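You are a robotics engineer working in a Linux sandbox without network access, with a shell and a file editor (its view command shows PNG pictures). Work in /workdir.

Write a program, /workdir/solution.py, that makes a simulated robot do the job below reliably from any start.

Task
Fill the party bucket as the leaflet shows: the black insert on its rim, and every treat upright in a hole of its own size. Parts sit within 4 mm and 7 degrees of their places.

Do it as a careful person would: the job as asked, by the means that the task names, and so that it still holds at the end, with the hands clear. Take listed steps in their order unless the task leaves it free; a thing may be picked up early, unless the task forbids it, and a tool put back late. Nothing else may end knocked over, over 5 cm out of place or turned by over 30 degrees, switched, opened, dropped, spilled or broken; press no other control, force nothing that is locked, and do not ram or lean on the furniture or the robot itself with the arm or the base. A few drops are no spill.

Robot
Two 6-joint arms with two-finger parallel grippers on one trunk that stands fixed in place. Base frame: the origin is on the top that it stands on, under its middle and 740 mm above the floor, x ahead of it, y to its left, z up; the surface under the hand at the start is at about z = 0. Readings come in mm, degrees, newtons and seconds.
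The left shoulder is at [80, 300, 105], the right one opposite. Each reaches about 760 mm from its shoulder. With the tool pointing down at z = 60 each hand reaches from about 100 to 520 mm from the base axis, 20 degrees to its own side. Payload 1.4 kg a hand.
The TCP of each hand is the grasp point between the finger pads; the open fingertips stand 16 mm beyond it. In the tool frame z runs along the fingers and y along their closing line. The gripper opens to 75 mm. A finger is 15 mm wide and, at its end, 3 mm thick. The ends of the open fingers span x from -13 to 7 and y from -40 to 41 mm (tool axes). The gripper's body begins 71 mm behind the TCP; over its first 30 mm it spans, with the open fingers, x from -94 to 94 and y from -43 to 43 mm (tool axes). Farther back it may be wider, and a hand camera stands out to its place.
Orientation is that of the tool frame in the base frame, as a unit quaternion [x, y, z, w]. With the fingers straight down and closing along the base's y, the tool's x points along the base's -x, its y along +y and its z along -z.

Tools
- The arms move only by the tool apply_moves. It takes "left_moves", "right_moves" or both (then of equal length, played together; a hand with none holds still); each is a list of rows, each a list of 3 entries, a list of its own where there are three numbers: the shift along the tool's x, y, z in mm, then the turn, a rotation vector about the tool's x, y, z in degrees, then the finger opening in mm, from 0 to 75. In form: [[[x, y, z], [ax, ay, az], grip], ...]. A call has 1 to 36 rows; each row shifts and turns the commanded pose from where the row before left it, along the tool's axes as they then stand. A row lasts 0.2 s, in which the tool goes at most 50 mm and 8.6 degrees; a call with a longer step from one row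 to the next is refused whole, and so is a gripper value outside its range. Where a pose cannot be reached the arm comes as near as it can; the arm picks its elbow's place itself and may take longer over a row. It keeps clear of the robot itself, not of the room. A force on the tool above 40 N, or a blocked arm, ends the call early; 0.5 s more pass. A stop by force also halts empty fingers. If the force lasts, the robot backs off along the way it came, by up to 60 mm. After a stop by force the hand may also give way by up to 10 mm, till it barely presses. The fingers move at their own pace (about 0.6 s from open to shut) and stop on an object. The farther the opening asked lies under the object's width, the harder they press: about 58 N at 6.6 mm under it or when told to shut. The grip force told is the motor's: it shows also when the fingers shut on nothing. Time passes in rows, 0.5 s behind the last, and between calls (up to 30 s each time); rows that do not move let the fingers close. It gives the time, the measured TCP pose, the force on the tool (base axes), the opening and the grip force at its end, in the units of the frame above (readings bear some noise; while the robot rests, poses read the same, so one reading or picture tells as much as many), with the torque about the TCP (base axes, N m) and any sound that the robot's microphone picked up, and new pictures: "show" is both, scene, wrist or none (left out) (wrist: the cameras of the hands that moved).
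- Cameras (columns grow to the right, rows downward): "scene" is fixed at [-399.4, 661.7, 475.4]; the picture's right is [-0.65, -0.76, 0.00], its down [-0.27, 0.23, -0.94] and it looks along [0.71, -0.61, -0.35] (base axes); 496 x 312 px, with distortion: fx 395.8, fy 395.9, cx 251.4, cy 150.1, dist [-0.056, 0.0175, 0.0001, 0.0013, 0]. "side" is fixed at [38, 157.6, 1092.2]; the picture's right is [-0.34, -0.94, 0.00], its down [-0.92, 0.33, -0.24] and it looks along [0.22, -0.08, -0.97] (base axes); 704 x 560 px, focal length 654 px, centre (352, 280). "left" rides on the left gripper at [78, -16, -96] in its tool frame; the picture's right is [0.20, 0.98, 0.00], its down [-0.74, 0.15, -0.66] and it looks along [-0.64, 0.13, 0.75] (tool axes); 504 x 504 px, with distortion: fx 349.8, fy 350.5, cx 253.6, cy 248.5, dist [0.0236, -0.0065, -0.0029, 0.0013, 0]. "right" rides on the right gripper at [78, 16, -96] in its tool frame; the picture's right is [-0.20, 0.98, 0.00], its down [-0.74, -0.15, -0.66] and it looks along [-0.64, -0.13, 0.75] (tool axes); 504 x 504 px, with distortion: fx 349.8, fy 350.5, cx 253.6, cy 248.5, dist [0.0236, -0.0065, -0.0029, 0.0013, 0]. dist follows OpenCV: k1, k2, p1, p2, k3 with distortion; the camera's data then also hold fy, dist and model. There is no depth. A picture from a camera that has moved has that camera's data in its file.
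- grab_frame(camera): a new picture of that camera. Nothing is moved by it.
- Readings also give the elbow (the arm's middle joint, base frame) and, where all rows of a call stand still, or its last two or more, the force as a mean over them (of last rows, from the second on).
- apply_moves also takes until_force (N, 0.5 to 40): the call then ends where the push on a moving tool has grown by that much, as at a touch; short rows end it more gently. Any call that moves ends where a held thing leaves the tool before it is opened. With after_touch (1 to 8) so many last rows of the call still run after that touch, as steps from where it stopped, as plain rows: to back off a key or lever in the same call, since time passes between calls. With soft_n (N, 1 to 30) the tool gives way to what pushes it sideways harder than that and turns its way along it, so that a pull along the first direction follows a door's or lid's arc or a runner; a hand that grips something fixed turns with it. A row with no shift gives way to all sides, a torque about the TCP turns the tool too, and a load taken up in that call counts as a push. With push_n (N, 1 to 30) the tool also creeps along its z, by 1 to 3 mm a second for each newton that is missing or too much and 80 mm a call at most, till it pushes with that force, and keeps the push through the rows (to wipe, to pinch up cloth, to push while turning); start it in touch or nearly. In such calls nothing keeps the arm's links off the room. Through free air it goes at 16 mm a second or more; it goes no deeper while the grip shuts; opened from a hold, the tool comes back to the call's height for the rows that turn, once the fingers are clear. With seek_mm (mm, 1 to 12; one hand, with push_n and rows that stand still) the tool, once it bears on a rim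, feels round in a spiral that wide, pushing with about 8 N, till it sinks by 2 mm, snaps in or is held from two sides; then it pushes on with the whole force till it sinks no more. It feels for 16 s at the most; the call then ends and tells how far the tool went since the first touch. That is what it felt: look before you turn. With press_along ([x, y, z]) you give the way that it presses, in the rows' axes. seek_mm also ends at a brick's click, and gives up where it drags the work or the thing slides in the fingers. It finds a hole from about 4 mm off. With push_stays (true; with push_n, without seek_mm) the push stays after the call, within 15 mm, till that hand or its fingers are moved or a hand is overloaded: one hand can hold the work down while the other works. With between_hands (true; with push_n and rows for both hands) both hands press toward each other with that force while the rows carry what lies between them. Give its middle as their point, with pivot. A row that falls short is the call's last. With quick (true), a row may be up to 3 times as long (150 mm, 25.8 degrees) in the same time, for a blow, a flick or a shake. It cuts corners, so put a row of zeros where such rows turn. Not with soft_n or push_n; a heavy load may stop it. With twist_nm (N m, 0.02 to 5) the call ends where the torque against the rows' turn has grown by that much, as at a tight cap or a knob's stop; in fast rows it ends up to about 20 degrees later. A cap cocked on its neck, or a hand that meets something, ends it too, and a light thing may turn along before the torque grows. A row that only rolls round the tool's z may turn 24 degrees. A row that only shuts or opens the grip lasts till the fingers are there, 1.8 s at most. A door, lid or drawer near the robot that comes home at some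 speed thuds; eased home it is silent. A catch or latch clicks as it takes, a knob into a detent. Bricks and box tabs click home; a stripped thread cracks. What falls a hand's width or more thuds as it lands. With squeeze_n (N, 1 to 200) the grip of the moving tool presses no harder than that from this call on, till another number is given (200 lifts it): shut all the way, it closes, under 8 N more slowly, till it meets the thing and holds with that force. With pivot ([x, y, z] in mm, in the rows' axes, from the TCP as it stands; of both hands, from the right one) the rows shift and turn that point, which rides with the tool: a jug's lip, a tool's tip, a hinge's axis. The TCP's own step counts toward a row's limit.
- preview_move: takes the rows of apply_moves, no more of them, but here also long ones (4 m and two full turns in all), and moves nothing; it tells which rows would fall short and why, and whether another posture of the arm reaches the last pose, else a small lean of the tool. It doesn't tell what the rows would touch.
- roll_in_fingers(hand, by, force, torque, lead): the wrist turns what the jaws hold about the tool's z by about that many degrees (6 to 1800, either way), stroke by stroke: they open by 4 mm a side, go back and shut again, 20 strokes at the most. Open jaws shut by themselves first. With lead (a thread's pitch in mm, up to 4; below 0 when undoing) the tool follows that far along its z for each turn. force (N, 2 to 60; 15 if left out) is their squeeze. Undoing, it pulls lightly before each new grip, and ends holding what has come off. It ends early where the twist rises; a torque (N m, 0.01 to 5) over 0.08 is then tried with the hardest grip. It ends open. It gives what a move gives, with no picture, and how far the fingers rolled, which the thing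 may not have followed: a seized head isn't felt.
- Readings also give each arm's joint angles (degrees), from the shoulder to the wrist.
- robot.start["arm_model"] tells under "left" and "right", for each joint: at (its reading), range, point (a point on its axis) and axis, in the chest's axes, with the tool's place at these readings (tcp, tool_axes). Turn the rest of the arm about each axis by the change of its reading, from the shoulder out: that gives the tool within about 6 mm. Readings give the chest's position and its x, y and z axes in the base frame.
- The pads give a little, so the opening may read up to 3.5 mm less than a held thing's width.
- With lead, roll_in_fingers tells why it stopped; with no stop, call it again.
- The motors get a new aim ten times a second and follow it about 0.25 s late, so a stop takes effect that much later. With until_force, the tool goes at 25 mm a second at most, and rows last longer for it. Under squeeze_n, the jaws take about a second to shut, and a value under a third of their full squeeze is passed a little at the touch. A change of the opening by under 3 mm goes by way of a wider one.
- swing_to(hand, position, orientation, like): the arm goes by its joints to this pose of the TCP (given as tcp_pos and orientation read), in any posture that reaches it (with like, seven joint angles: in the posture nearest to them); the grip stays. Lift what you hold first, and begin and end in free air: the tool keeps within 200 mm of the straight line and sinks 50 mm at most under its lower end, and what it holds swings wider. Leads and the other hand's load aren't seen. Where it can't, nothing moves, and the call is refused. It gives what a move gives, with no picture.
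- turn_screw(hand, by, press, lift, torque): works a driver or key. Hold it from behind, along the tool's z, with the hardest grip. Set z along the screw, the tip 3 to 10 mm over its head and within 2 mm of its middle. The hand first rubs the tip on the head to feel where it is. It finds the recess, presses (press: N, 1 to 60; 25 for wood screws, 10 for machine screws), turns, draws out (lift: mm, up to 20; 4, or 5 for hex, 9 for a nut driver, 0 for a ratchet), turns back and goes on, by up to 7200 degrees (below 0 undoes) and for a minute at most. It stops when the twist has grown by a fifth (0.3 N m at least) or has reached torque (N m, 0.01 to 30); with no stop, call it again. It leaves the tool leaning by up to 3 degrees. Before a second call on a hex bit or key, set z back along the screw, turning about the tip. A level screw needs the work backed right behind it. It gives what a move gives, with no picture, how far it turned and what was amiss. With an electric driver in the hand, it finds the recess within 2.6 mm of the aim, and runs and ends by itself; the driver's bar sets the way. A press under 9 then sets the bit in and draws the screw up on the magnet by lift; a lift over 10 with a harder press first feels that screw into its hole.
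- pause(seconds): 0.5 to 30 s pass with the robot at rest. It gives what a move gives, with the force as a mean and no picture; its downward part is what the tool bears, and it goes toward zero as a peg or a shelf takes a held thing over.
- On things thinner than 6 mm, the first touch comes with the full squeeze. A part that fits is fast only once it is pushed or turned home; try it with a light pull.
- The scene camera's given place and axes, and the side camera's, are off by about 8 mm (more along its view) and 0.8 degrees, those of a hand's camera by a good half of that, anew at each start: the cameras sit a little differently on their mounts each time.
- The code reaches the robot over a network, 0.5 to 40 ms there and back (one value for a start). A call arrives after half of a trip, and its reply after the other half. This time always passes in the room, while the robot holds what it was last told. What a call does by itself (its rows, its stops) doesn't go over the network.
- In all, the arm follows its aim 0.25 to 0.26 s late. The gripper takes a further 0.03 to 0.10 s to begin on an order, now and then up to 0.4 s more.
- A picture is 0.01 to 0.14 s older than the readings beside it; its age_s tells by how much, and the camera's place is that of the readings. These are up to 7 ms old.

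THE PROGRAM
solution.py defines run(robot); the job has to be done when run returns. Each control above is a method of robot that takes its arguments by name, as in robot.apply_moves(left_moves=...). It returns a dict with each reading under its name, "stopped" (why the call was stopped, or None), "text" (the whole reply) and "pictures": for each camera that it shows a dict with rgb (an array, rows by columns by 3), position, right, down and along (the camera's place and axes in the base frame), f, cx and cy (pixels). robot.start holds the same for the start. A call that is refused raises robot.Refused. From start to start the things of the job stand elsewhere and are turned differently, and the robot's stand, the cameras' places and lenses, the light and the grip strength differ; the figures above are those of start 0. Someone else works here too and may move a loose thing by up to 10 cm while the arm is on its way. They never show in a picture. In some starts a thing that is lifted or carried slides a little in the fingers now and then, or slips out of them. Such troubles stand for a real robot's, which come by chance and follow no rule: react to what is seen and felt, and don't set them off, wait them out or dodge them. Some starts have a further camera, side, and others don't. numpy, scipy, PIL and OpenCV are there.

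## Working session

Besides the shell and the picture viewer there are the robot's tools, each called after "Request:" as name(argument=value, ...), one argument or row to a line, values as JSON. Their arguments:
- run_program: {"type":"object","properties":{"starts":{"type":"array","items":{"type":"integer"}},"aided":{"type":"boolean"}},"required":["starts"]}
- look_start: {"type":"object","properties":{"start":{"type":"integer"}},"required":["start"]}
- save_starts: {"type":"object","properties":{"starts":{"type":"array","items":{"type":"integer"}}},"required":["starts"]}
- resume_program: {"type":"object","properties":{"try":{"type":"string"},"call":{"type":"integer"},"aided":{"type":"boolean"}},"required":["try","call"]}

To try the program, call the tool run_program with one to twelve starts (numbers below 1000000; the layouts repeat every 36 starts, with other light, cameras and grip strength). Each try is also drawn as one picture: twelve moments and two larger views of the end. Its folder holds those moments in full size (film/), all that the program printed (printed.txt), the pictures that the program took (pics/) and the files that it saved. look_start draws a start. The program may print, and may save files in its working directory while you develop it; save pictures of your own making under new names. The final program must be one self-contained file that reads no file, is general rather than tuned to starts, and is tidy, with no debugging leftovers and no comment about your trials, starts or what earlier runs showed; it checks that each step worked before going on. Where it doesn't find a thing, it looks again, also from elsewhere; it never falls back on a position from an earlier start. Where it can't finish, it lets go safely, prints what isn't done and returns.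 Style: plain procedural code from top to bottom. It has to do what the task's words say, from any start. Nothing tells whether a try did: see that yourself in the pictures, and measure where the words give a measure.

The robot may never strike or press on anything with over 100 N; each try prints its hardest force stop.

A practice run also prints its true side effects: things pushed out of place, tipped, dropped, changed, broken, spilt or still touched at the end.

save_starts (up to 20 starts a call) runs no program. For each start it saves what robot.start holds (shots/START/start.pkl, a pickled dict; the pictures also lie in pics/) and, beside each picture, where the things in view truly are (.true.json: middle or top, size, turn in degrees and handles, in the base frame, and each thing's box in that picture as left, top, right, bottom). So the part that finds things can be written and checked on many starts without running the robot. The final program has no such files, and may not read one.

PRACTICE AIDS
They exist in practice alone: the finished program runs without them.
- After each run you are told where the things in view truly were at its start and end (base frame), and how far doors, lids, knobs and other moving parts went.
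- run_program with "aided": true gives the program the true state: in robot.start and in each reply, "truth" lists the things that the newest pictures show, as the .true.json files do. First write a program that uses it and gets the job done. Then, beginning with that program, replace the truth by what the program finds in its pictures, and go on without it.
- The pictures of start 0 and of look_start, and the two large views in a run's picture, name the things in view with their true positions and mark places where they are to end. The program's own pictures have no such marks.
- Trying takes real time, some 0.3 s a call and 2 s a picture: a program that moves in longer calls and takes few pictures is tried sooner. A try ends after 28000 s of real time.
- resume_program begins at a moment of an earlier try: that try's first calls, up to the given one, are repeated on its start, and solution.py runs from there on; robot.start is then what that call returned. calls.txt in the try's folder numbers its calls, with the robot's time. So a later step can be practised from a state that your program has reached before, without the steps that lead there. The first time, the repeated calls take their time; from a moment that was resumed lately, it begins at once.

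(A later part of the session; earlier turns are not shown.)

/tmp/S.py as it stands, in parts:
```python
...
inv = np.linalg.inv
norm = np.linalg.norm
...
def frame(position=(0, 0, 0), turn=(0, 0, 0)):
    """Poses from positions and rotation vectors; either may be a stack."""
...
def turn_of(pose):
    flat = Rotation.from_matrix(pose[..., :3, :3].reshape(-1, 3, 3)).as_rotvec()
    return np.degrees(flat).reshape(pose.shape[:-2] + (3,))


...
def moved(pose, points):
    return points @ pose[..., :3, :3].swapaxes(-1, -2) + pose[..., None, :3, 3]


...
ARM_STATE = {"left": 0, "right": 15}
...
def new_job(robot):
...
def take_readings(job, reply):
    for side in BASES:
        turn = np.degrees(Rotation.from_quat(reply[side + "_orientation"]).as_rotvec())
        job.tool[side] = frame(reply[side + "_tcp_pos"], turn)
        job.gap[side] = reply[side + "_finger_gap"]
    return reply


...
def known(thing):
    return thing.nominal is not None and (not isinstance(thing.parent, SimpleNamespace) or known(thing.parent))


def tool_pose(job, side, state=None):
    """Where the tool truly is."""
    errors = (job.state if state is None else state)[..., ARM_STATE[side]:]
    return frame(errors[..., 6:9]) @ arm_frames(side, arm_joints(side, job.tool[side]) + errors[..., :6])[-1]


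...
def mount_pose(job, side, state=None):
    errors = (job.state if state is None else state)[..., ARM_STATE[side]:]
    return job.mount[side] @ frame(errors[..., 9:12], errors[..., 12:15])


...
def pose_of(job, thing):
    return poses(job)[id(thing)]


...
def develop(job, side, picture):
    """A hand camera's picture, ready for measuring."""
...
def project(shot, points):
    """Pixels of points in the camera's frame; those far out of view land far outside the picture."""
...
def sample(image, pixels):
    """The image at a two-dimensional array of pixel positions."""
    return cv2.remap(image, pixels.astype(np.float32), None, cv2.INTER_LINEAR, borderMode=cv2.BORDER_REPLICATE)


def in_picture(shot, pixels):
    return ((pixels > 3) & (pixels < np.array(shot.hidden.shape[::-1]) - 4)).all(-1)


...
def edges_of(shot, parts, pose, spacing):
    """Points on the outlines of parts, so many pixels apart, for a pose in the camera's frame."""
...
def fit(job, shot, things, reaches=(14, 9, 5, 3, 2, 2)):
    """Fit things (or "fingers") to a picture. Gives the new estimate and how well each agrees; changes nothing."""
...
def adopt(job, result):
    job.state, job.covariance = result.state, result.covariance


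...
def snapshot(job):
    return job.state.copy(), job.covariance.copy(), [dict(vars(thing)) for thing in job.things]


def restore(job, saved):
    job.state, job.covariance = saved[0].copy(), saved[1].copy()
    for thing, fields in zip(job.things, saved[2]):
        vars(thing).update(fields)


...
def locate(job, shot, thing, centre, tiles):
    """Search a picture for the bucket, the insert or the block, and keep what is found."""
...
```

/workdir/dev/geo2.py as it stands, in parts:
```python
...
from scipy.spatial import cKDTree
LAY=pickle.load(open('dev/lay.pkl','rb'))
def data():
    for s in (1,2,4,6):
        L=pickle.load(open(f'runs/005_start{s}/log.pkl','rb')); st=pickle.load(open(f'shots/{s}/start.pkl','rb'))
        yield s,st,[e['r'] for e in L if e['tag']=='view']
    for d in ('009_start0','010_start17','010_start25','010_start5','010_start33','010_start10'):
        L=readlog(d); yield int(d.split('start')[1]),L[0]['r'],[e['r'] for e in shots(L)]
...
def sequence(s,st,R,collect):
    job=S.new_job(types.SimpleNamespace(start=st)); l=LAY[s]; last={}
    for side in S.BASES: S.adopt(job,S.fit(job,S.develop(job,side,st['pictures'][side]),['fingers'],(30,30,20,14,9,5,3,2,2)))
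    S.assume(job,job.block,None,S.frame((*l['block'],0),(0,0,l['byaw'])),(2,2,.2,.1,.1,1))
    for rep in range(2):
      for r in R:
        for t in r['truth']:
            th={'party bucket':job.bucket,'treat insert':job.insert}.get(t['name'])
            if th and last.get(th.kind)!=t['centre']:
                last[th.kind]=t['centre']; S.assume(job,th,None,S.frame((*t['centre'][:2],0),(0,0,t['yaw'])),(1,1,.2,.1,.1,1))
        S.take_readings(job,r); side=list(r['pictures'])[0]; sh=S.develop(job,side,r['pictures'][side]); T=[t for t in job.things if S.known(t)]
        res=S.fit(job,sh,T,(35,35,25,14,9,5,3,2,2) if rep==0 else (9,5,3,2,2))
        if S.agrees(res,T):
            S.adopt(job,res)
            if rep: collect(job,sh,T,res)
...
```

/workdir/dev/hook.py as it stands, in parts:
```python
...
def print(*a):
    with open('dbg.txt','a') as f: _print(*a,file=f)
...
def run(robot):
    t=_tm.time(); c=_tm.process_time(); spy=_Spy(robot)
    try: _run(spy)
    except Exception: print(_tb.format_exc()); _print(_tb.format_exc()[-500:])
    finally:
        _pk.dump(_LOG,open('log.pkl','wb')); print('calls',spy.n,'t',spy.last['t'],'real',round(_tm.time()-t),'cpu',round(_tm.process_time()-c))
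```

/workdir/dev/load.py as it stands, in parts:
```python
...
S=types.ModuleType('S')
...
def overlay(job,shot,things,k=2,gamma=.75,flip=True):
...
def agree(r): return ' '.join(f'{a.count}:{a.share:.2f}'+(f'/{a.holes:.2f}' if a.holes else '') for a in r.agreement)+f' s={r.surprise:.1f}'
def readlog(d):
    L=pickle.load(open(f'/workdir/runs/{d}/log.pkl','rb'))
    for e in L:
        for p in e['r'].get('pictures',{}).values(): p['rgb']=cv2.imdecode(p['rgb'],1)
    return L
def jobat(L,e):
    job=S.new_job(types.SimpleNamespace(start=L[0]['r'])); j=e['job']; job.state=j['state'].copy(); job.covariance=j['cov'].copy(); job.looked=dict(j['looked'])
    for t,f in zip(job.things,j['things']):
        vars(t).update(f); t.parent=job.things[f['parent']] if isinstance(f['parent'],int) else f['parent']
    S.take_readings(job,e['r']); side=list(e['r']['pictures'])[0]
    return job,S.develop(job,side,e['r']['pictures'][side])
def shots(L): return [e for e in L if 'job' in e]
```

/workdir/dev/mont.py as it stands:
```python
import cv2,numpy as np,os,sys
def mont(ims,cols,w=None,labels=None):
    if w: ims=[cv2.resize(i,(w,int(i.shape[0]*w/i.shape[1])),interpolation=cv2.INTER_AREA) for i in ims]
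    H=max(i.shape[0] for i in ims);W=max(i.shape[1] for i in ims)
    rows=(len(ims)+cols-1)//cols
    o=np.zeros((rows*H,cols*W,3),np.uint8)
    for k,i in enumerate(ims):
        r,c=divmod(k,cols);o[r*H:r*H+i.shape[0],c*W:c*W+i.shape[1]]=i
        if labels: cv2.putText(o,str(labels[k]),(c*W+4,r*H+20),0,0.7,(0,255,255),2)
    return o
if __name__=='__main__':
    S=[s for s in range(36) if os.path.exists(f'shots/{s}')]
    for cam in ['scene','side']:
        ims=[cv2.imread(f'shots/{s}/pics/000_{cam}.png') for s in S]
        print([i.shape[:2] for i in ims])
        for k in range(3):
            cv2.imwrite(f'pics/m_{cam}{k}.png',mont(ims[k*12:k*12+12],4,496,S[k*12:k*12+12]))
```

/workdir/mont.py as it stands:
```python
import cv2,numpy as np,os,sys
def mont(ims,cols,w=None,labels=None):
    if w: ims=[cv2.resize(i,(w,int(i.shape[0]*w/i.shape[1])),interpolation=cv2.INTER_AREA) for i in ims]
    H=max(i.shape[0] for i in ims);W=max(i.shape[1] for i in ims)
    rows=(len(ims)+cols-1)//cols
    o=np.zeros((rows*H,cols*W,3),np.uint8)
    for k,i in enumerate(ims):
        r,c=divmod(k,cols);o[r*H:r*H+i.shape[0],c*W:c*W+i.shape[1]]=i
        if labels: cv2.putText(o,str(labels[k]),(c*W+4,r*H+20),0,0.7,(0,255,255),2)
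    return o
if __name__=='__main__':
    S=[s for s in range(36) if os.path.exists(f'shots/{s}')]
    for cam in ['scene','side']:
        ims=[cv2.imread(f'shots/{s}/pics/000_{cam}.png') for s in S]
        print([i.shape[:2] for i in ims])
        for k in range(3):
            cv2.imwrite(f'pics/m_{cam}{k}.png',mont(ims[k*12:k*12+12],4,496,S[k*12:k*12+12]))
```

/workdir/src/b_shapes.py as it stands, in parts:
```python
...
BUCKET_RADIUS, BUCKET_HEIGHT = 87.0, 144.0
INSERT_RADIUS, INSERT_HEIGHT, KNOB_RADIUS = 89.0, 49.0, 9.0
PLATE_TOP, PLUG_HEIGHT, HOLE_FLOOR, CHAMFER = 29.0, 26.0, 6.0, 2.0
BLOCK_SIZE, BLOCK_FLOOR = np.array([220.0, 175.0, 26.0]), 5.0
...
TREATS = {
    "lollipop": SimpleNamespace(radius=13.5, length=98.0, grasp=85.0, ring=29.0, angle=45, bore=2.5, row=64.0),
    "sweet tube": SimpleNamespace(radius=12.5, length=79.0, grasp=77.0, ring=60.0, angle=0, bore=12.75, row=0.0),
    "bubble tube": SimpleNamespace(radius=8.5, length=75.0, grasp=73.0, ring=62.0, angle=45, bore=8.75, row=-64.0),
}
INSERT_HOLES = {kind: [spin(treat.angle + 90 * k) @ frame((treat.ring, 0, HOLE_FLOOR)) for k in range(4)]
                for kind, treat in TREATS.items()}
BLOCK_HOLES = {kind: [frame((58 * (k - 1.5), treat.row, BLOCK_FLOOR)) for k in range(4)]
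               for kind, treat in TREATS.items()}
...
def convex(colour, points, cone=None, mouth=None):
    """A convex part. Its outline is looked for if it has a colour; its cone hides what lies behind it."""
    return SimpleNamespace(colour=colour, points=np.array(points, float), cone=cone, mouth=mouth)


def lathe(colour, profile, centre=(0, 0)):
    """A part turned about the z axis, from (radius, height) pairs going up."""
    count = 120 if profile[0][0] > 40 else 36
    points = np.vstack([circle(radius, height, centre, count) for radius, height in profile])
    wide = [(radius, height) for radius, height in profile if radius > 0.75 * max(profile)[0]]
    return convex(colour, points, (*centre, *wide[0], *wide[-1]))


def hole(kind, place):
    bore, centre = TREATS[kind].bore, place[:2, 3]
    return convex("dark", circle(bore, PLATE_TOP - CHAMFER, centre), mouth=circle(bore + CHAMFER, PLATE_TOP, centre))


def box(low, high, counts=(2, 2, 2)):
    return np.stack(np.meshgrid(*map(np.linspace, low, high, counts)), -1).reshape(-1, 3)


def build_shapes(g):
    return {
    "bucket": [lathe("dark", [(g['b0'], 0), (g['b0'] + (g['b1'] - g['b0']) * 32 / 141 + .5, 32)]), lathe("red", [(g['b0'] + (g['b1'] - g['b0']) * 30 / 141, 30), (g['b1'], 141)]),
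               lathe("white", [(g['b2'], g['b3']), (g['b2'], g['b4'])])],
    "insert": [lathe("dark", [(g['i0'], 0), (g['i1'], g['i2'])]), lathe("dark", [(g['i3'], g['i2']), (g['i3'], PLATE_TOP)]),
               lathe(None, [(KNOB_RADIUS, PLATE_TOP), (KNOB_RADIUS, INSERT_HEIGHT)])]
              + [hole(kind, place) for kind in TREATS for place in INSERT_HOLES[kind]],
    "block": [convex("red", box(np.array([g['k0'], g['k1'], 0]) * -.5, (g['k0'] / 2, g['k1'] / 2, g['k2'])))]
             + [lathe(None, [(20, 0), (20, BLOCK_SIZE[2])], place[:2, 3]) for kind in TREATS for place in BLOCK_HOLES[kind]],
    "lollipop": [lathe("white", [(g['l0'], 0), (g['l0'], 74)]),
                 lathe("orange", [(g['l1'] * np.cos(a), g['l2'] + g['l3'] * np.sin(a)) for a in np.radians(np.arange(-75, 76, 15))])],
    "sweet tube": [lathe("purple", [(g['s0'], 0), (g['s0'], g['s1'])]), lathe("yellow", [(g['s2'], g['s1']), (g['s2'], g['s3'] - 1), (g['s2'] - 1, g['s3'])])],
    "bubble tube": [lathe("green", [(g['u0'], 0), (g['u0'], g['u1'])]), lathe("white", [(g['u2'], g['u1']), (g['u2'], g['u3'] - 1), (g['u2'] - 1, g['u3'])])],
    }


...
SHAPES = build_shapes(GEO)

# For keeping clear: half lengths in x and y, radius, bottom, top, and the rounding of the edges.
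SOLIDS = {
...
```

View /workdir/start0/pics/000_side.png

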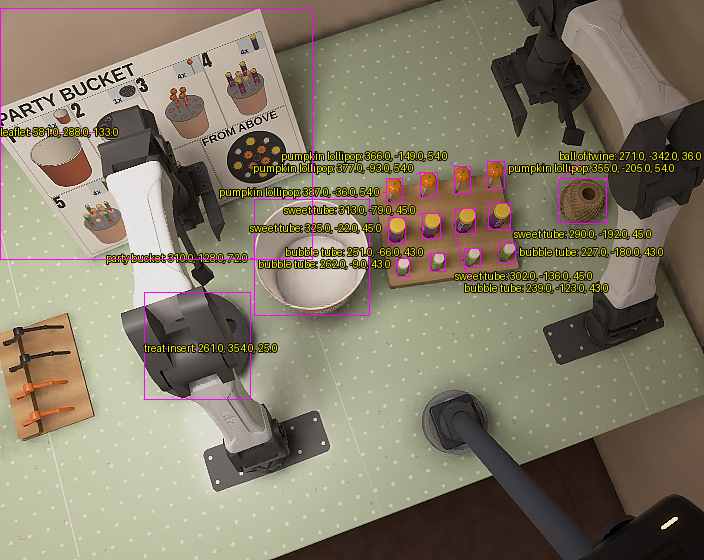

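View /workdir/start0/pics/000_scene.png

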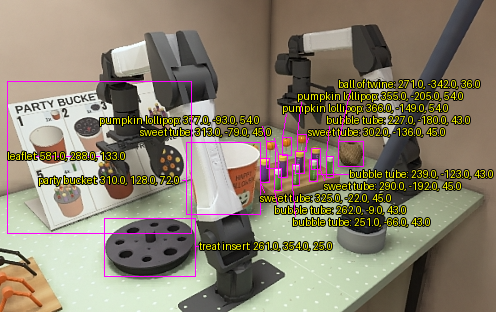

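```bash
cd /workdir; kill -- -$(cat /tmp/bash_jobs.1000/8fb6549c1519/pid); cat > dev/prof.py <<'EOF'
from load import *
import cProfile,pstats,time
L=readlog('009_start0'); E=shots(L); print(len(E))
job,sh=jobat(L,E[-1]); T=[t for t in job.things if S.known(t)]; print(len(T))
t=time.time(); r=S.fit(job,sh,T); print(time.time()-t,agree(r))
cProfile.run('S.fit(job,sh,T)','/tmp/p'); pstats.Stats('/tmp/p').sort_stats('cumtime').print_stats(18)
EOF
OMP_NUM_THREADS=1 OPENBLAS_NUM_THREADS=1 python3 dev/prof.py | cut -c1-150 | head -40; python3 dev/prof.py | head -3; python3 -c "import threadpoolctl; print(1)"
```

```text
15
15
0.6896965503692627 49:0.04 0:0.00 138:0.04 53:0.06 65:0.09 51:0.12 63:0.33 40:0.25 69:0.03 73:0.01 72:0.12 57:0.00 64:0.08 64:0.03 22:0.09 s=2.0
Mon Dec 21 18:25:41 2026    /tmp/p

         190641 function calls (189489 primitive calls) in 0.914 seconds

   Ordered by: cumulative time
   List reduced from 158 to 18 due to restriction <18>

   ncalls  tottime  percall  cumtime  percall filename:lineno(function)
        1    0.000    0.000    0.916    0.916 {built-in method builtins.exec}
        1    0.000    0.000    0.915    0.915 <string>:1(<module>)
        1    0.030    0.030    0.915    0.915 /tmp/S.py:440(fit)
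       90    0.030    0.000    0.635    0.007 /tmp/S.py:403(visible_edges)
     1350    0.188    0.000    0.269    0.000 /tmp/S.py:364(behind_cones)
       90    0.014    0.000    0.219    0.002 /tmp/S.py:378(edges_of)
       84    0.035    0.000    0.119    0.001 /tmp/S.py:425(measure)
      252    0.019    0.000    0.112    0.000 /tmp/S.py:341(rim_of)
      510    0.042    0.000    0.074    0.000 /tmp/S.py:321(project)
      168    0.006    0.000    0.065    0.000 /tmp/S.py:397(pixels_and_normals)
      252    0.013    0.000    0.048    0.000 /tmp/S.py:355(along)
     1350    0.040    0.000    0.042    0.000 /tmp/S.py:393(only)
       84    0.021    0.000    0.041    0.000 /tmp/S.py:38(turn_of)
     4740    0.036    0.000    0.036    0.000 {method 'reduce' of 'numpy.ufunc' objects}
      168    0.004    0.000    0.034    0.000 {built-in method builtins.sum}


15
15
0.8016445636749268 49:0.04 0:0.00 138:0.04 53:0.06 65:0.09 51:0.12 63:0.33 40:0.25 69:0.03 73:0.01 72:0.12 57:0.00 64:0.08 64:0.03 22:0.09 s=2.0Traceback (most recent call last):
  File "<string>", line 1, in <module>
    import threadpoolctl; print(1)
    ^^^^^^^^^^^^^^^^^^^^
ModuleNotFoundError: No module named 'threadpoolctl'
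```

```bash
cd /workdir; export OMP_NUM_THREADS=1 OPENBLAS_NUM_THREADS=1; (timeout 1500 python3 -u dev/geo2.py 2 > /tmp/geo2.out 2>&1 &) ; cat dev/mont.py; cat > dev/v2.py <<'EOF'
from load import *
L=readlog(sys.argv[1]); E=shots(L)
ims=[cv2.rotate(cv2.cvtColor(list(e['r']['pictures'].values())[0]['rgb'],cv2.COLOR_RGB2BGR),cv2.ROTATE_180) for e in E]
ims=[cv2.putText(cv2.resize(i,(336,336),interpolation=cv2.INTER_AREA),f"{k} {list(e['r']['pictures'])[0][0]}",(5,20),0,.7,(0,255,0),2) for k,(i,e) in enumerate(zip(ims,E))]
while len(ims)%5: ims.append(ims[0]*0)
cv2.imwrite('/tmp/v.png',np.vstack([np.hstack(ims[k:k+5]) for k in range(0,len(ims),5)]))
EOF
python3 dev/v2.py 009_start0
```

```text
import cv2,numpy as np,os,sys
def mont(ims,cols,w=None,labels=None):
    if w: ims=[cv2.resize(i,(w,int(i.shape[0]*w/i.shape[1])),interpolation=cv2.INTER_AREA) for i in ims]
    H=max(i.shape[0] for i in ims);W=max(i.shape[1] for i in ims)
    rows=(len(ims)+cols-1)//cols
    o=np.zeros((rows*H,cols*W,3),np.uint8)
    for k,i in enumerate(ims):
        r,c=divmod(k,cols);o[r*H:r*H+i.shape[0],c*W:c*W+i.shape[1]]=i
        if labels: cv2.putText(o,str(labels[k]),(c*W+4,r*H+20),0,0.7,(0,255,255),2)
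    return o
if __name__=='__main__':
    S=[s for s in range(36) if os.path.exists(f'shots/{s}')]
    for cam in ['scene','side']:
        ims=[cv2.imread(f'shots/{s}/pics/000_{cam}.png') for s in S]
        print([i.shape[:2] for i in ims])
        for k in range(3):
            cv2.imwrite(f'pics/m_{cam}{k}.png',mont(ims[k*12:k*12+12],4,496,S[k*12:k*12+12]))
```

View /tmp/v.png

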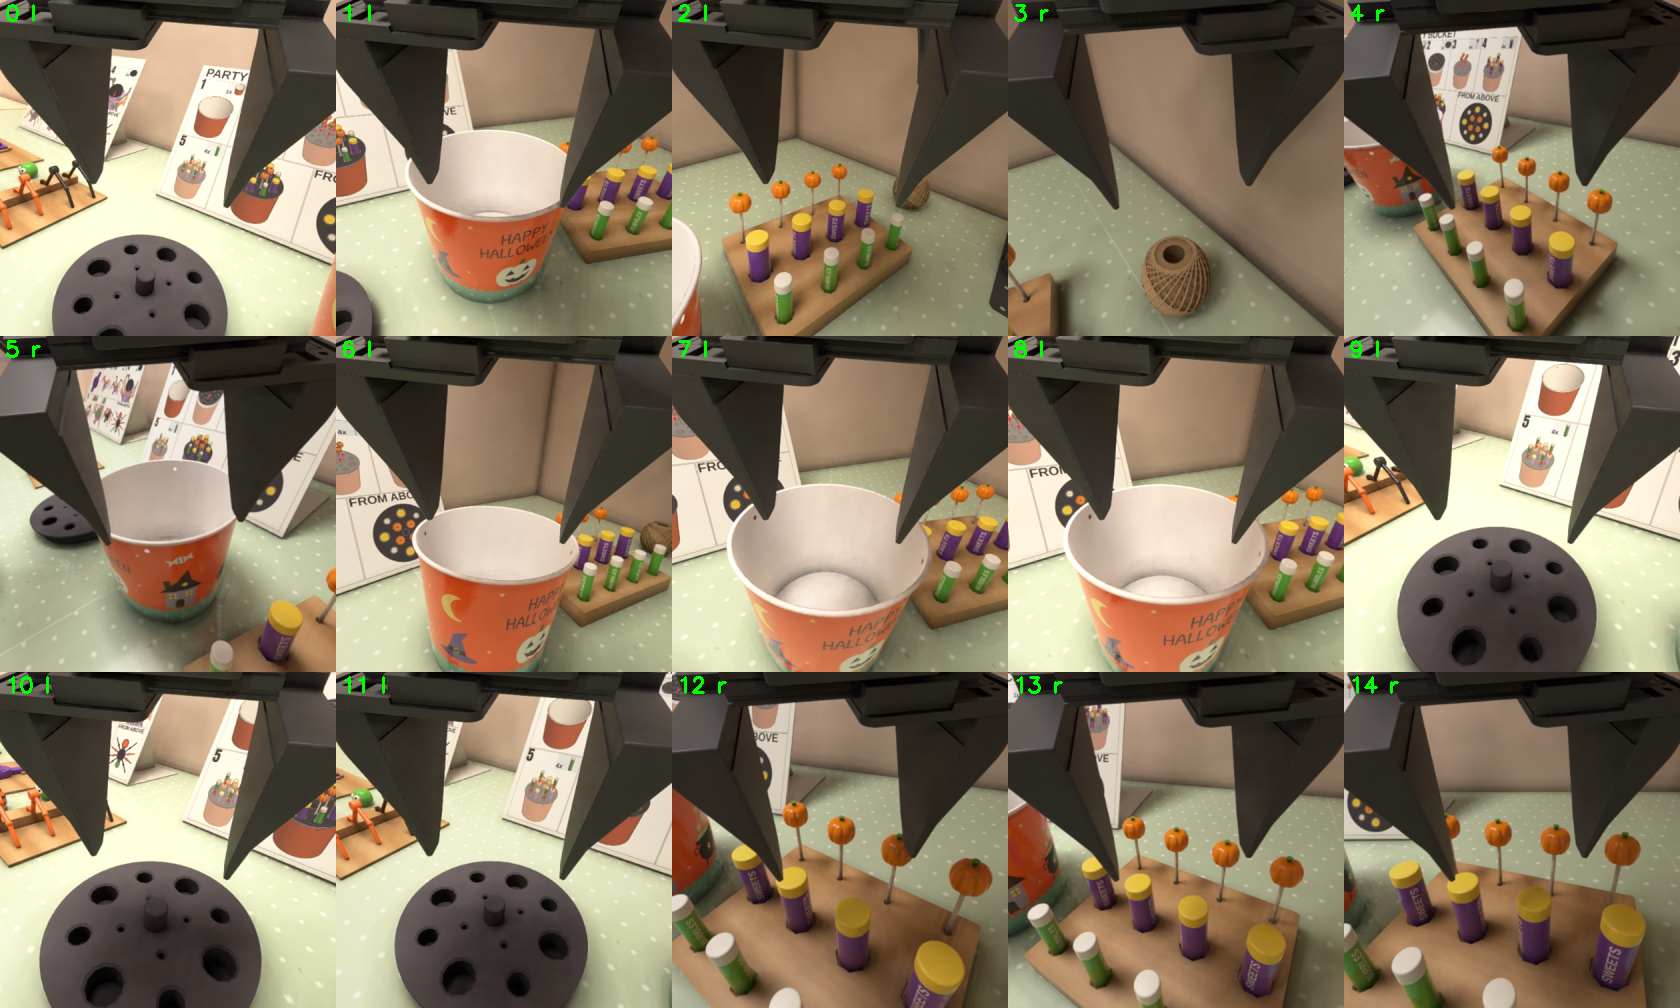

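```bash
cd /workdir; cat > dev/v3.py <<'EOF'
from load import *
L=readlog('009_start0'); E=shots(L)
def im(k): return cv2.rotate(cv2.cvtColor(list(E[k]['r']['pictures'].values())[0]['rgb'],cv2.COLOR_RGB2BGR),cv2.ROTATE_180)
z=lambda a,k:cv2.resize(a,None,fx=k,fy=k,interpolation=cv2.INTER_CUBIC)
a=z(im(12)[230:504,230:504],3); b=z(im(10)[250:504,60:400],3); b=(255*(b/255.)**.6).astype(np.uint8)
cv2.imwrite('/tmp/v.png',mont([a,b],2))
EOF
python3 dev/v3.py
```

```text
(no output)
```

View /tmp/v.png

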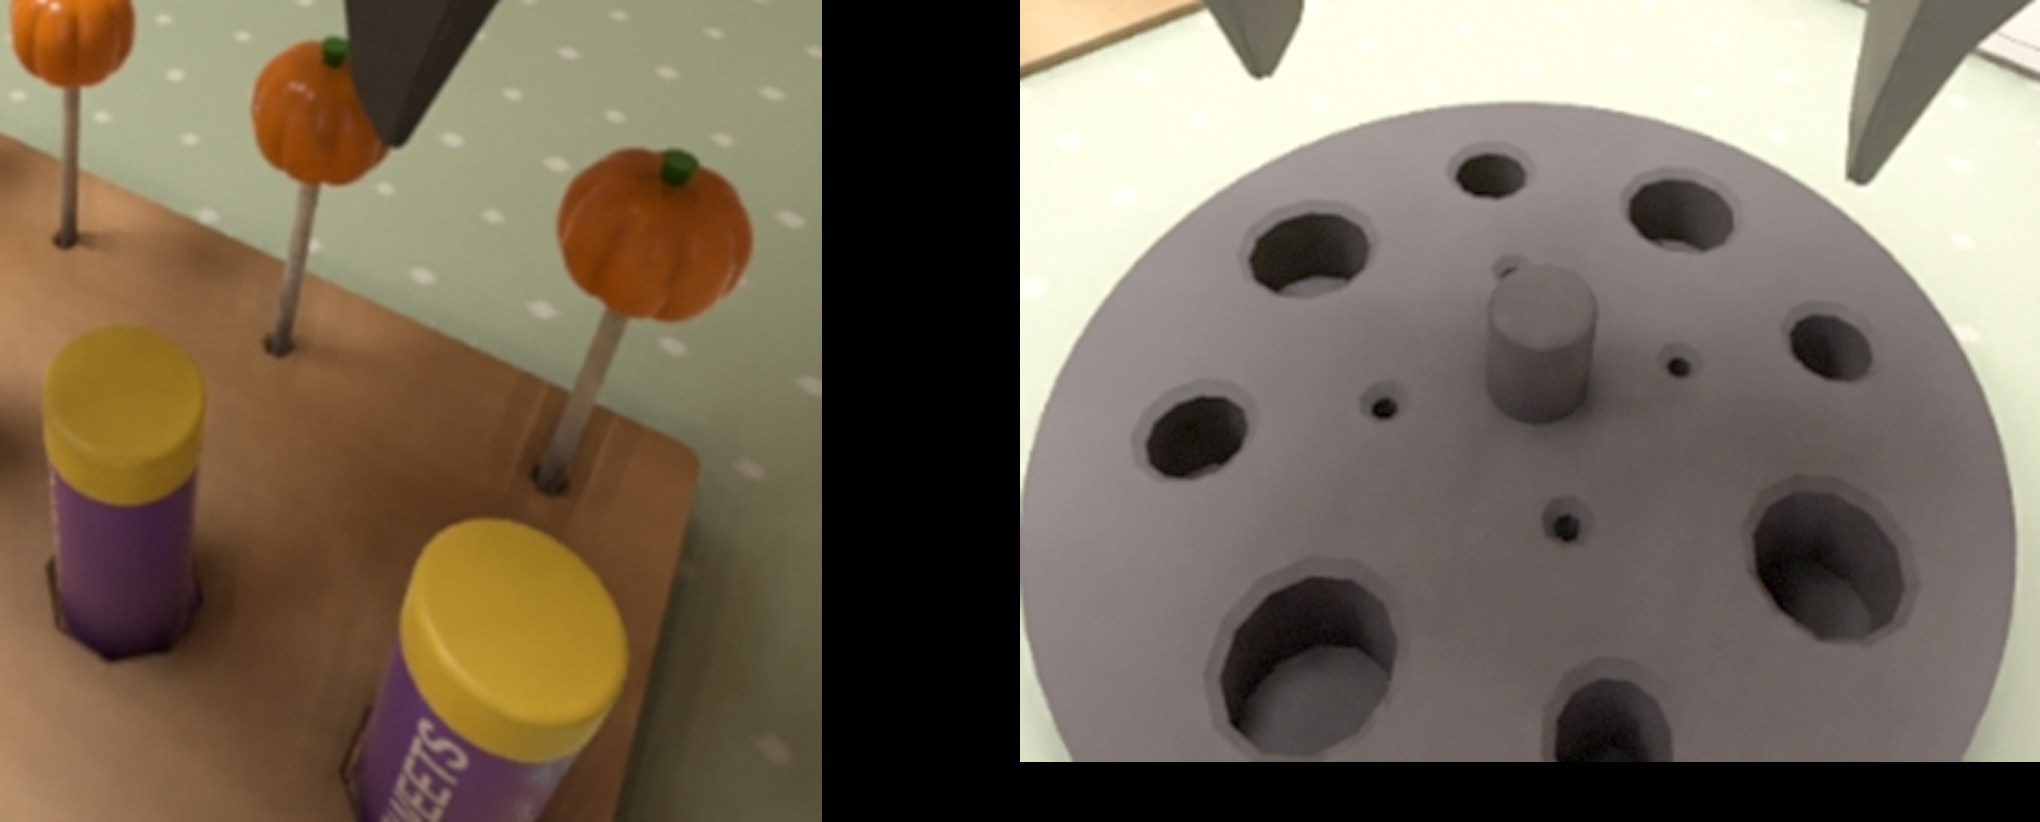

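```bash
sleep 420; cat /tmp/geo2.out
```

```text
{'b0': 68.27, 'b1': 83.89, 'b2': 87.0, 'b3': 141.32, 'b4': 144.0, 'i0': 80.29, 'i1': 80.55, 'i2': 25.58, 'i3': 89.0, 'k0': 220.05, 'k1': 174.99, 'k2': 26.0, 'l0': 1.8, 'l1': 13.23, 'l2': 83.45, 'l3': 11.59, 's0': 11.91, 's1': 67.31, 's2': 12.4, 's3': 79.0, 'u0': 7.91, 'u1': 62.8, 'u2': 8.45, 'u3': 75.0}
ins0:n872 -0.09/3.64/0.28 ins1:n15423 -0.24/0.27/0.94 buc0:n3278 0.07/1.26/0.50 buc1:n2585 -0.01/0.55/0.72 buc2:n3891 -0.23/0.51/0.78 blo0:n12531 -0.08/0.21/0.93 lol0:n8726 -1.34/2.71/0.28 lol1:n8256 0.25/0.72/0.64 swe0:n9602 -0.27/0.50/0.80 swe1:n11024 -0.34/0.38/0.98 bub0:n7010 -0.26/0.49/0.82 bub1:n8107 -0.42/0.60/0.68
```

```bash
cd /workdir; pkill -f geo2.py; python3 - <<'EOF'
s=open('src/b_shapes.py').read()
a=s.index('def build_shapes(g):'); b=s.index('# For keeping clear')
new='''SHAPES = {
    "bucket": [lathe("dark", [(68.3, 0), (72.3, 32)]), lathe("red", [(71.6, 30), (84, 141)]),
               lathe("white", [(BUCKET_RADIUS, 141.3), (BUCKET_RADIUS, BUCKET_HEIGHT)])],
    "insert": [lathe("dark", [(80.5, 0), (80.5, PLUG_HEIGHT)]),
               lathe("dark", [(INSERT_RADIUS, PLUG_HEIGHT), (INSERT_RADIUS, PLATE_TOP)]),
               lathe(None, [(KNOB_RADIUS, PLATE_TOP), (KNOB_RADIUS, INSERT_HEIGHT)])]
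              + [hole(kind, place) for kind in TREATS for place in INSERT_HOLES[kind]],
    "block": [convex("red", box(BLOCK_SIZE * (-0.5, -0.5, 0), BLOCK_SIZE * (0.5, 0.5, 1)))]
             + [lathe(None, [(20, 0), (20, BLOCK_SIZE[2])], place[:2, 3]) for kind in TREATS for place in BLOCK_HOLES[kind]],
    "lollipop": [lathe("white", [(2, 0), (2, 74)]),
                 lathe("orange", [(13.25 * np.cos(a), 83.5 + 11.6 * np.sin(a)) for a in np.radians(np.arange(-75, 76, 15))])],
    "sweet tube": [lathe("purple", [(12, 0), (12, 67.3)]), lathe("yellow", [(12.5, 67.3), (12.5, 78), (11.5, 79)])],
    "bubble tube": [lathe("green", [(8, 0), (8, 62.8)]), lathe("white", [(8.5, 62.8), (8.5, 74), (7.5, 75)])],
}

'''
open('src/b_shapes.py','w').write(s[:a]+new+s[b:])
EOF
cat > dev/loc1.py <<'EOF'
from load import *
from multiprocessing import Pool
LAY=pickle.load(open('dev/lay.pkl','rb'))
def cases(d):
    if d.startswith('005'):
        s=int(d.split('start')[1]); L=pickle.load(open(f'runs/{d}/log.pkl','rb')); st=pickle.load(open(f'shots/{s}/start.pkl','rb')); R=[e['r'] for e in L if e['tag']=='view']
    else:
        s=int(d.split('start')[1]); L=readlog(d); st=L[0]['r']; R=[e['r'] for e in shots(L)]
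    return s,st,R
def work(d):
    s,st,R=cases(d); out=[]
    job=S.new_job(types.SimpleNamespace(start=st)); l=LAY[s%36]
    for side in S.BASES: S.adopt(job,S.fit(job,S.develop(job,side,st['pictures'][side]),['fingers'],(30,30,20,14,9,5,3,2,2)))
    base=S.snapshot(job); true={'block':(*l['block'],l['byaw']),'bucket':(*l['bucket'],0),'insert':(*l['insert'],l['iyaw'])}
    ims=[]
    for k,r in enumerate(R):
        for t in r['truth']:
            n={'party bucket':'bucket','treat insert':'insert'}.get(t['name'])
            if n: true[n]=(*t['centre'][:2],t['yaw'])
        S.take_readings(job,r); side=list(r['pictures'])[0]
        for th in job.things[:3]:
            S.restore(job,base); sh=S.develop(job,side,r['pictures'][side])
            C=S.tool_pose(job,side)@S.mount_pose(job,side)
            P=S.inv(C)@S.frame((*true[th.kind][:2],0),(0,0,true[th.kind][2]))
            vis=0
            if P[2,3]>60:
                e=S.edges_of(sh,[p for p in S.SHAPES[th.kind] if p.mouth is None],P,4); u=S.project(sh,S.moved(P,e.points)); vis=(S.in_picture(sh,u)&(S.sample(sh.hidden,u[None])[0]==0)).mean()
            if vis<.45 and k%3: continue
            sight=C[:3,:3]@[0,-.25,1]; cen=C[:3,3]+sight*min(350/S.norm(sight),(30-C[2,3])/min(sight[2],-.01))
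            ok=S.locate(job,sh,th,cen,5)
            err=None
            if ok:
                p=S.pose_of(job,th); yaw=np.degrees(np.arctan2(p[1,0],p[0,0]))-true[th.kind][2]; m={'bucket':1e-9,'insert':90,'block':360}[th.kind]
                err=(S.norm(p[:2,3]-true[th.kind][:2]),(yaw+m/2)%m-m/2)
            out.append((d,k,th.kind,vis,ok,err,P[2,3]))
    return out
if __name__=='__main__':
    D=sys.argv[1:] or ['009_start0','010_start17','010_start25','010_start5','010_start33','010_start10','005_start1','005_start2','005_start4','005_start6']
    O=sum(Pool(2).map(work,D,1),[])
    for kind in ('bucket','insert','block'):
        o=[x for x in O if x[2]==kind]
        print(kind,'visible',sum(x[3]>.6 for x in o),'missed',[(x[0][9:],x[1],round(x[3],2)) for x in o if x[3]>.6 and not x[4]])
        print('   found',sum(x[4] for x in o),'bad',[(x[0][9:],x[1],round(x[3],2),np.round(x[5]).tolist()) for x in o if x[4] and (x[5][0]>45 or abs(x[5][1])>10)])
EOF
export OMP_NUM_THREADS=1 OPENBLAS_NUM_THREADS=1; time python3 dev/loc1.py
```

```text
bucket visible 25 missed [('0', 5, np.float64(0.78)), ('17', 4, np.float64(0.68)), ('5', 8, np.float64(0.79))]
   found 36 bad []
insert visible 94 missed [('0', 0, np.float64(0.6)), ('0', 5, np.float64(0.79)), ('0', 9, np.float64(0.8)), ('0', 10, np.float64(0.73)), ('0', 11, np.float64(0.81)), ('17', 9, np.float64(0.76)), ('17', 10, np.float64(0.76)), ('17', 11, np.float64(0.77)), ('25', 5, np.float64(0.75)), ('5', 0, np.float64(1.0)), ('5', 5, np.float64(0.64)), ('33', 2, np.float64(0.76)), ('33', 3, np.float64(0.69)), ('10', 0, np.float64(0.64)), ('10', 5, np.float64(0.72)), ('1', 1, np.float64(0.82)), ('1', 4, np.float64(0.9)), ('1', 6, np.float64(0.72)), ('1', 19, np.float64(0.69)), ('1', 21, np.float64(0.63)), ('2', 0, np.float64(0.61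)), ('2', 2, np.float64(0.7)), ('2', 6, np.float64(0.88)), ('2', 7, np.float64(0.7)), ('2', 9, np.float64(0.66)), ('2', 10, np.float64(0.87)), ('2', 11, np.float64(0.63)), ('2', 14, np.float64(0.61)), ('2', 15, np.float64(0.82)), ('2', 16, np.float64(0.6)), ('2', 17, np.float64(0.65)), ('2', 19, np.float64(0.88)), ('2', 21, np.float64(0.67)), ('2', 24, np.float64(0.62)), ('2', 32, np.float64(0.69)), ('4', 0, np.float64(0.61)), ('4', 1, np.float64(0.84)), ('4', 2, np.float64(0.65)), ('4', 3, np.float64(0.69)), ('4', 4, np.float64(0.71)), ('4', 5, np.float64(0.92)), ('4', 6, np.float64(0.84)), ('4', 7, np.float64(0.83)), ('4', 8, np.float64(0.74)), ('4', 9, np.float64(0.9)), ('4', 10, np.float64(0.69)), ('4', 13, np.float64(0.68)), ('4', 14, np.float64(0.9)), ('4', 15, np.float64(0.69)), ('4', 16, np.float64(0.71)), ('4', 18, np.float64(0.92)), ('4', 19, np.float64(0.62)), ('4', 20, np.float64(0.75)), ('4', 21, np.float64(0.63)), ('4', 23, np.float64(0.64)), ('4', 31, np.float64(0.89)), ('6', 0, np.float64(0.78)), ('6', 1, np.float64(0.61)), ('6', 2, np.float64(0.67)), ('6', 3, np.float64(0.84)), ('6', 4, np.float64(0.66)), ('6', 5, np.float64(0.9)), ('6', 6, np.float64(0.83)), ('6', 7, np.float64(0.83)), ('6', 8, np.float64(0.78)), ('6', 9, np.float64(0.89)), ('6', 10, np.float64(0.71)), ('6', 11, np.float64(0.6)), ('6', 13, np.float64(0.68)), ('6', 14, np.float64(0.68)), ('6', 15, np.float64(0.75)), ('6', 17, np.float64(0.91)), ('6', 18, np.float64(0.63)), ('6', 19, np.float64(0.77)), ('6', 20, np.float64(0.64)), ('6', 21, np.float64(0.72)), ('6', 29, np.float64(1.0))]
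   found 17 bad [('2', 5, np.float64(0.67), [291.0, 33.0]), ('2', 8, np.float64(0.77), [254.0, 0.0])]
block visible 65 missed [('17', 2, np.float64(0.8)), ('17', 9, np.float64(0.71)), ('17', 10, np.float64(0.75)), ('4', 9, np.float64(0.64))]
   found 95 bad []
real	3m39.047s
user	5m56.545s
sys	0m39.250s
```

```bash
cd /workdir; cat > dev/loc2.py <<'EOF'
from loc1 import *
d,k,kind=sys.argv[1],int(sys.argv[2]),sys.argv[3]
s,st,R=cases(d); job=S.new_job(types.SimpleNamespace(start=st))
for side in S.BASES: S.adopt(job,S.fit(job,S.develop(job,side,st['pictures'][side]),['fingers'],(30,30,20,14,9,5,3,2,2)))
r=R[k]; S.take_readings(job,r); side=list(r['pictures'])[0]; sh=S.develop(job,side,r['pictures'][side]); th=getattr(job,kind)
C=S.tool_pose(job,side)@S.mount_pose(job,side); sight=C[:3,:3]@[0,-.25,1]; cen=C[:3,3]+sight*min(350/S.norm(sight),(30-C[2,3])/min(sight[2],-.01))
print([(t['name'],t['centre'],t['yaw']) for t in r['truth'] if t['name'] in('party bucket','treat insert')])
ims=[]; F=S.fit
def fit(job,shot,things,*a):
    ims.append(overlay(job,shot,things,1)); r=F(job,shot,things,*a); b=job.state; job.state=r.state; ims.append(overlay(job,shot,things,1)); p=S.pose_of(job,things[0]); print(agree(r),p[:3,3],S.turn_of(p),r.state[S.ARM_STATE[side]:][:15]); job.state=b; return r
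S.fit=fit
print(S.locate(job,sh,th,cen,5)); cv2.imwrite('/tmp/v.png',mont(ims[:8],4))
EOF
export OMP_NUM_THREADS=1 OPENBLAS_NUM_THREADS=1; python3 dev/loc2.py 009_start0 9 insert
```

```text
[('party bucket', [310.0, 128.0, 72.0], 179.0), ('treat insert', [261.0, 354.0, 25.0], -80.0)]
389:1.00/0.97 s=1.3 [270.62 353.34  -0.  ] [0.   0.   9.18] [-0.08 -0.28 -0.26 -2.04 -0.95 -0.48 -0.86  0.18  0.56 -3.61 -2.74  0.34 -0.14 -0.17 -0.17]
399:0.05/0.06 s=0.8 [280.35 361.6    0.  ] [-0.    0.    9.48] [-0.02 -0.19 -0.12 -1.83  1.03 -0.24 -0.61 -0.52 -2.14 -3.63 -2.75  0.34 -0.14 -0.17 -0.17]
331:0.08/0.08 s=0.4 [228.05 344.83   0.  ] [ 0.    0.   -3.29] [ 0.04 -0.04 -0.03 -0.32 -0.13  0.35 -0.08  0.08 -0.08 -3.63 -2.74  0.34 -0.14 -0.16 -0.17]
334:0.08/0.26 s=0.6 [230.85 337.47   0.  ] [ 0.    0.   36.28] [ 0.02 -0.01  0.05 -0.54 -1.44  0.44 -0.17  0.46 -2.48 -3.62 -2.74  0.35 -0.14 -0.17 -0.17]
215:0.11/0.06 s=0.8 [168.62 304.99   0.  ] [ 0.   -0.   -0.58] [ 0.01  0.27  0.27  1.71 -0.18  0.    0.83  0.39 -1.58 -3.63 -2.73  0.35 -0.13 -0.16 -0.17]
169:0.09/0.18 s=1.0 [159.61 294.31   0.  ] [ 0.   -0.   10.29] [ 0.02  0.26  0.37  0.69 -1.11  0.32  0.56  0.67 -6.5  -3.63 -2.73  0.35 -0.13 -0.17 -0.17]
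False
```

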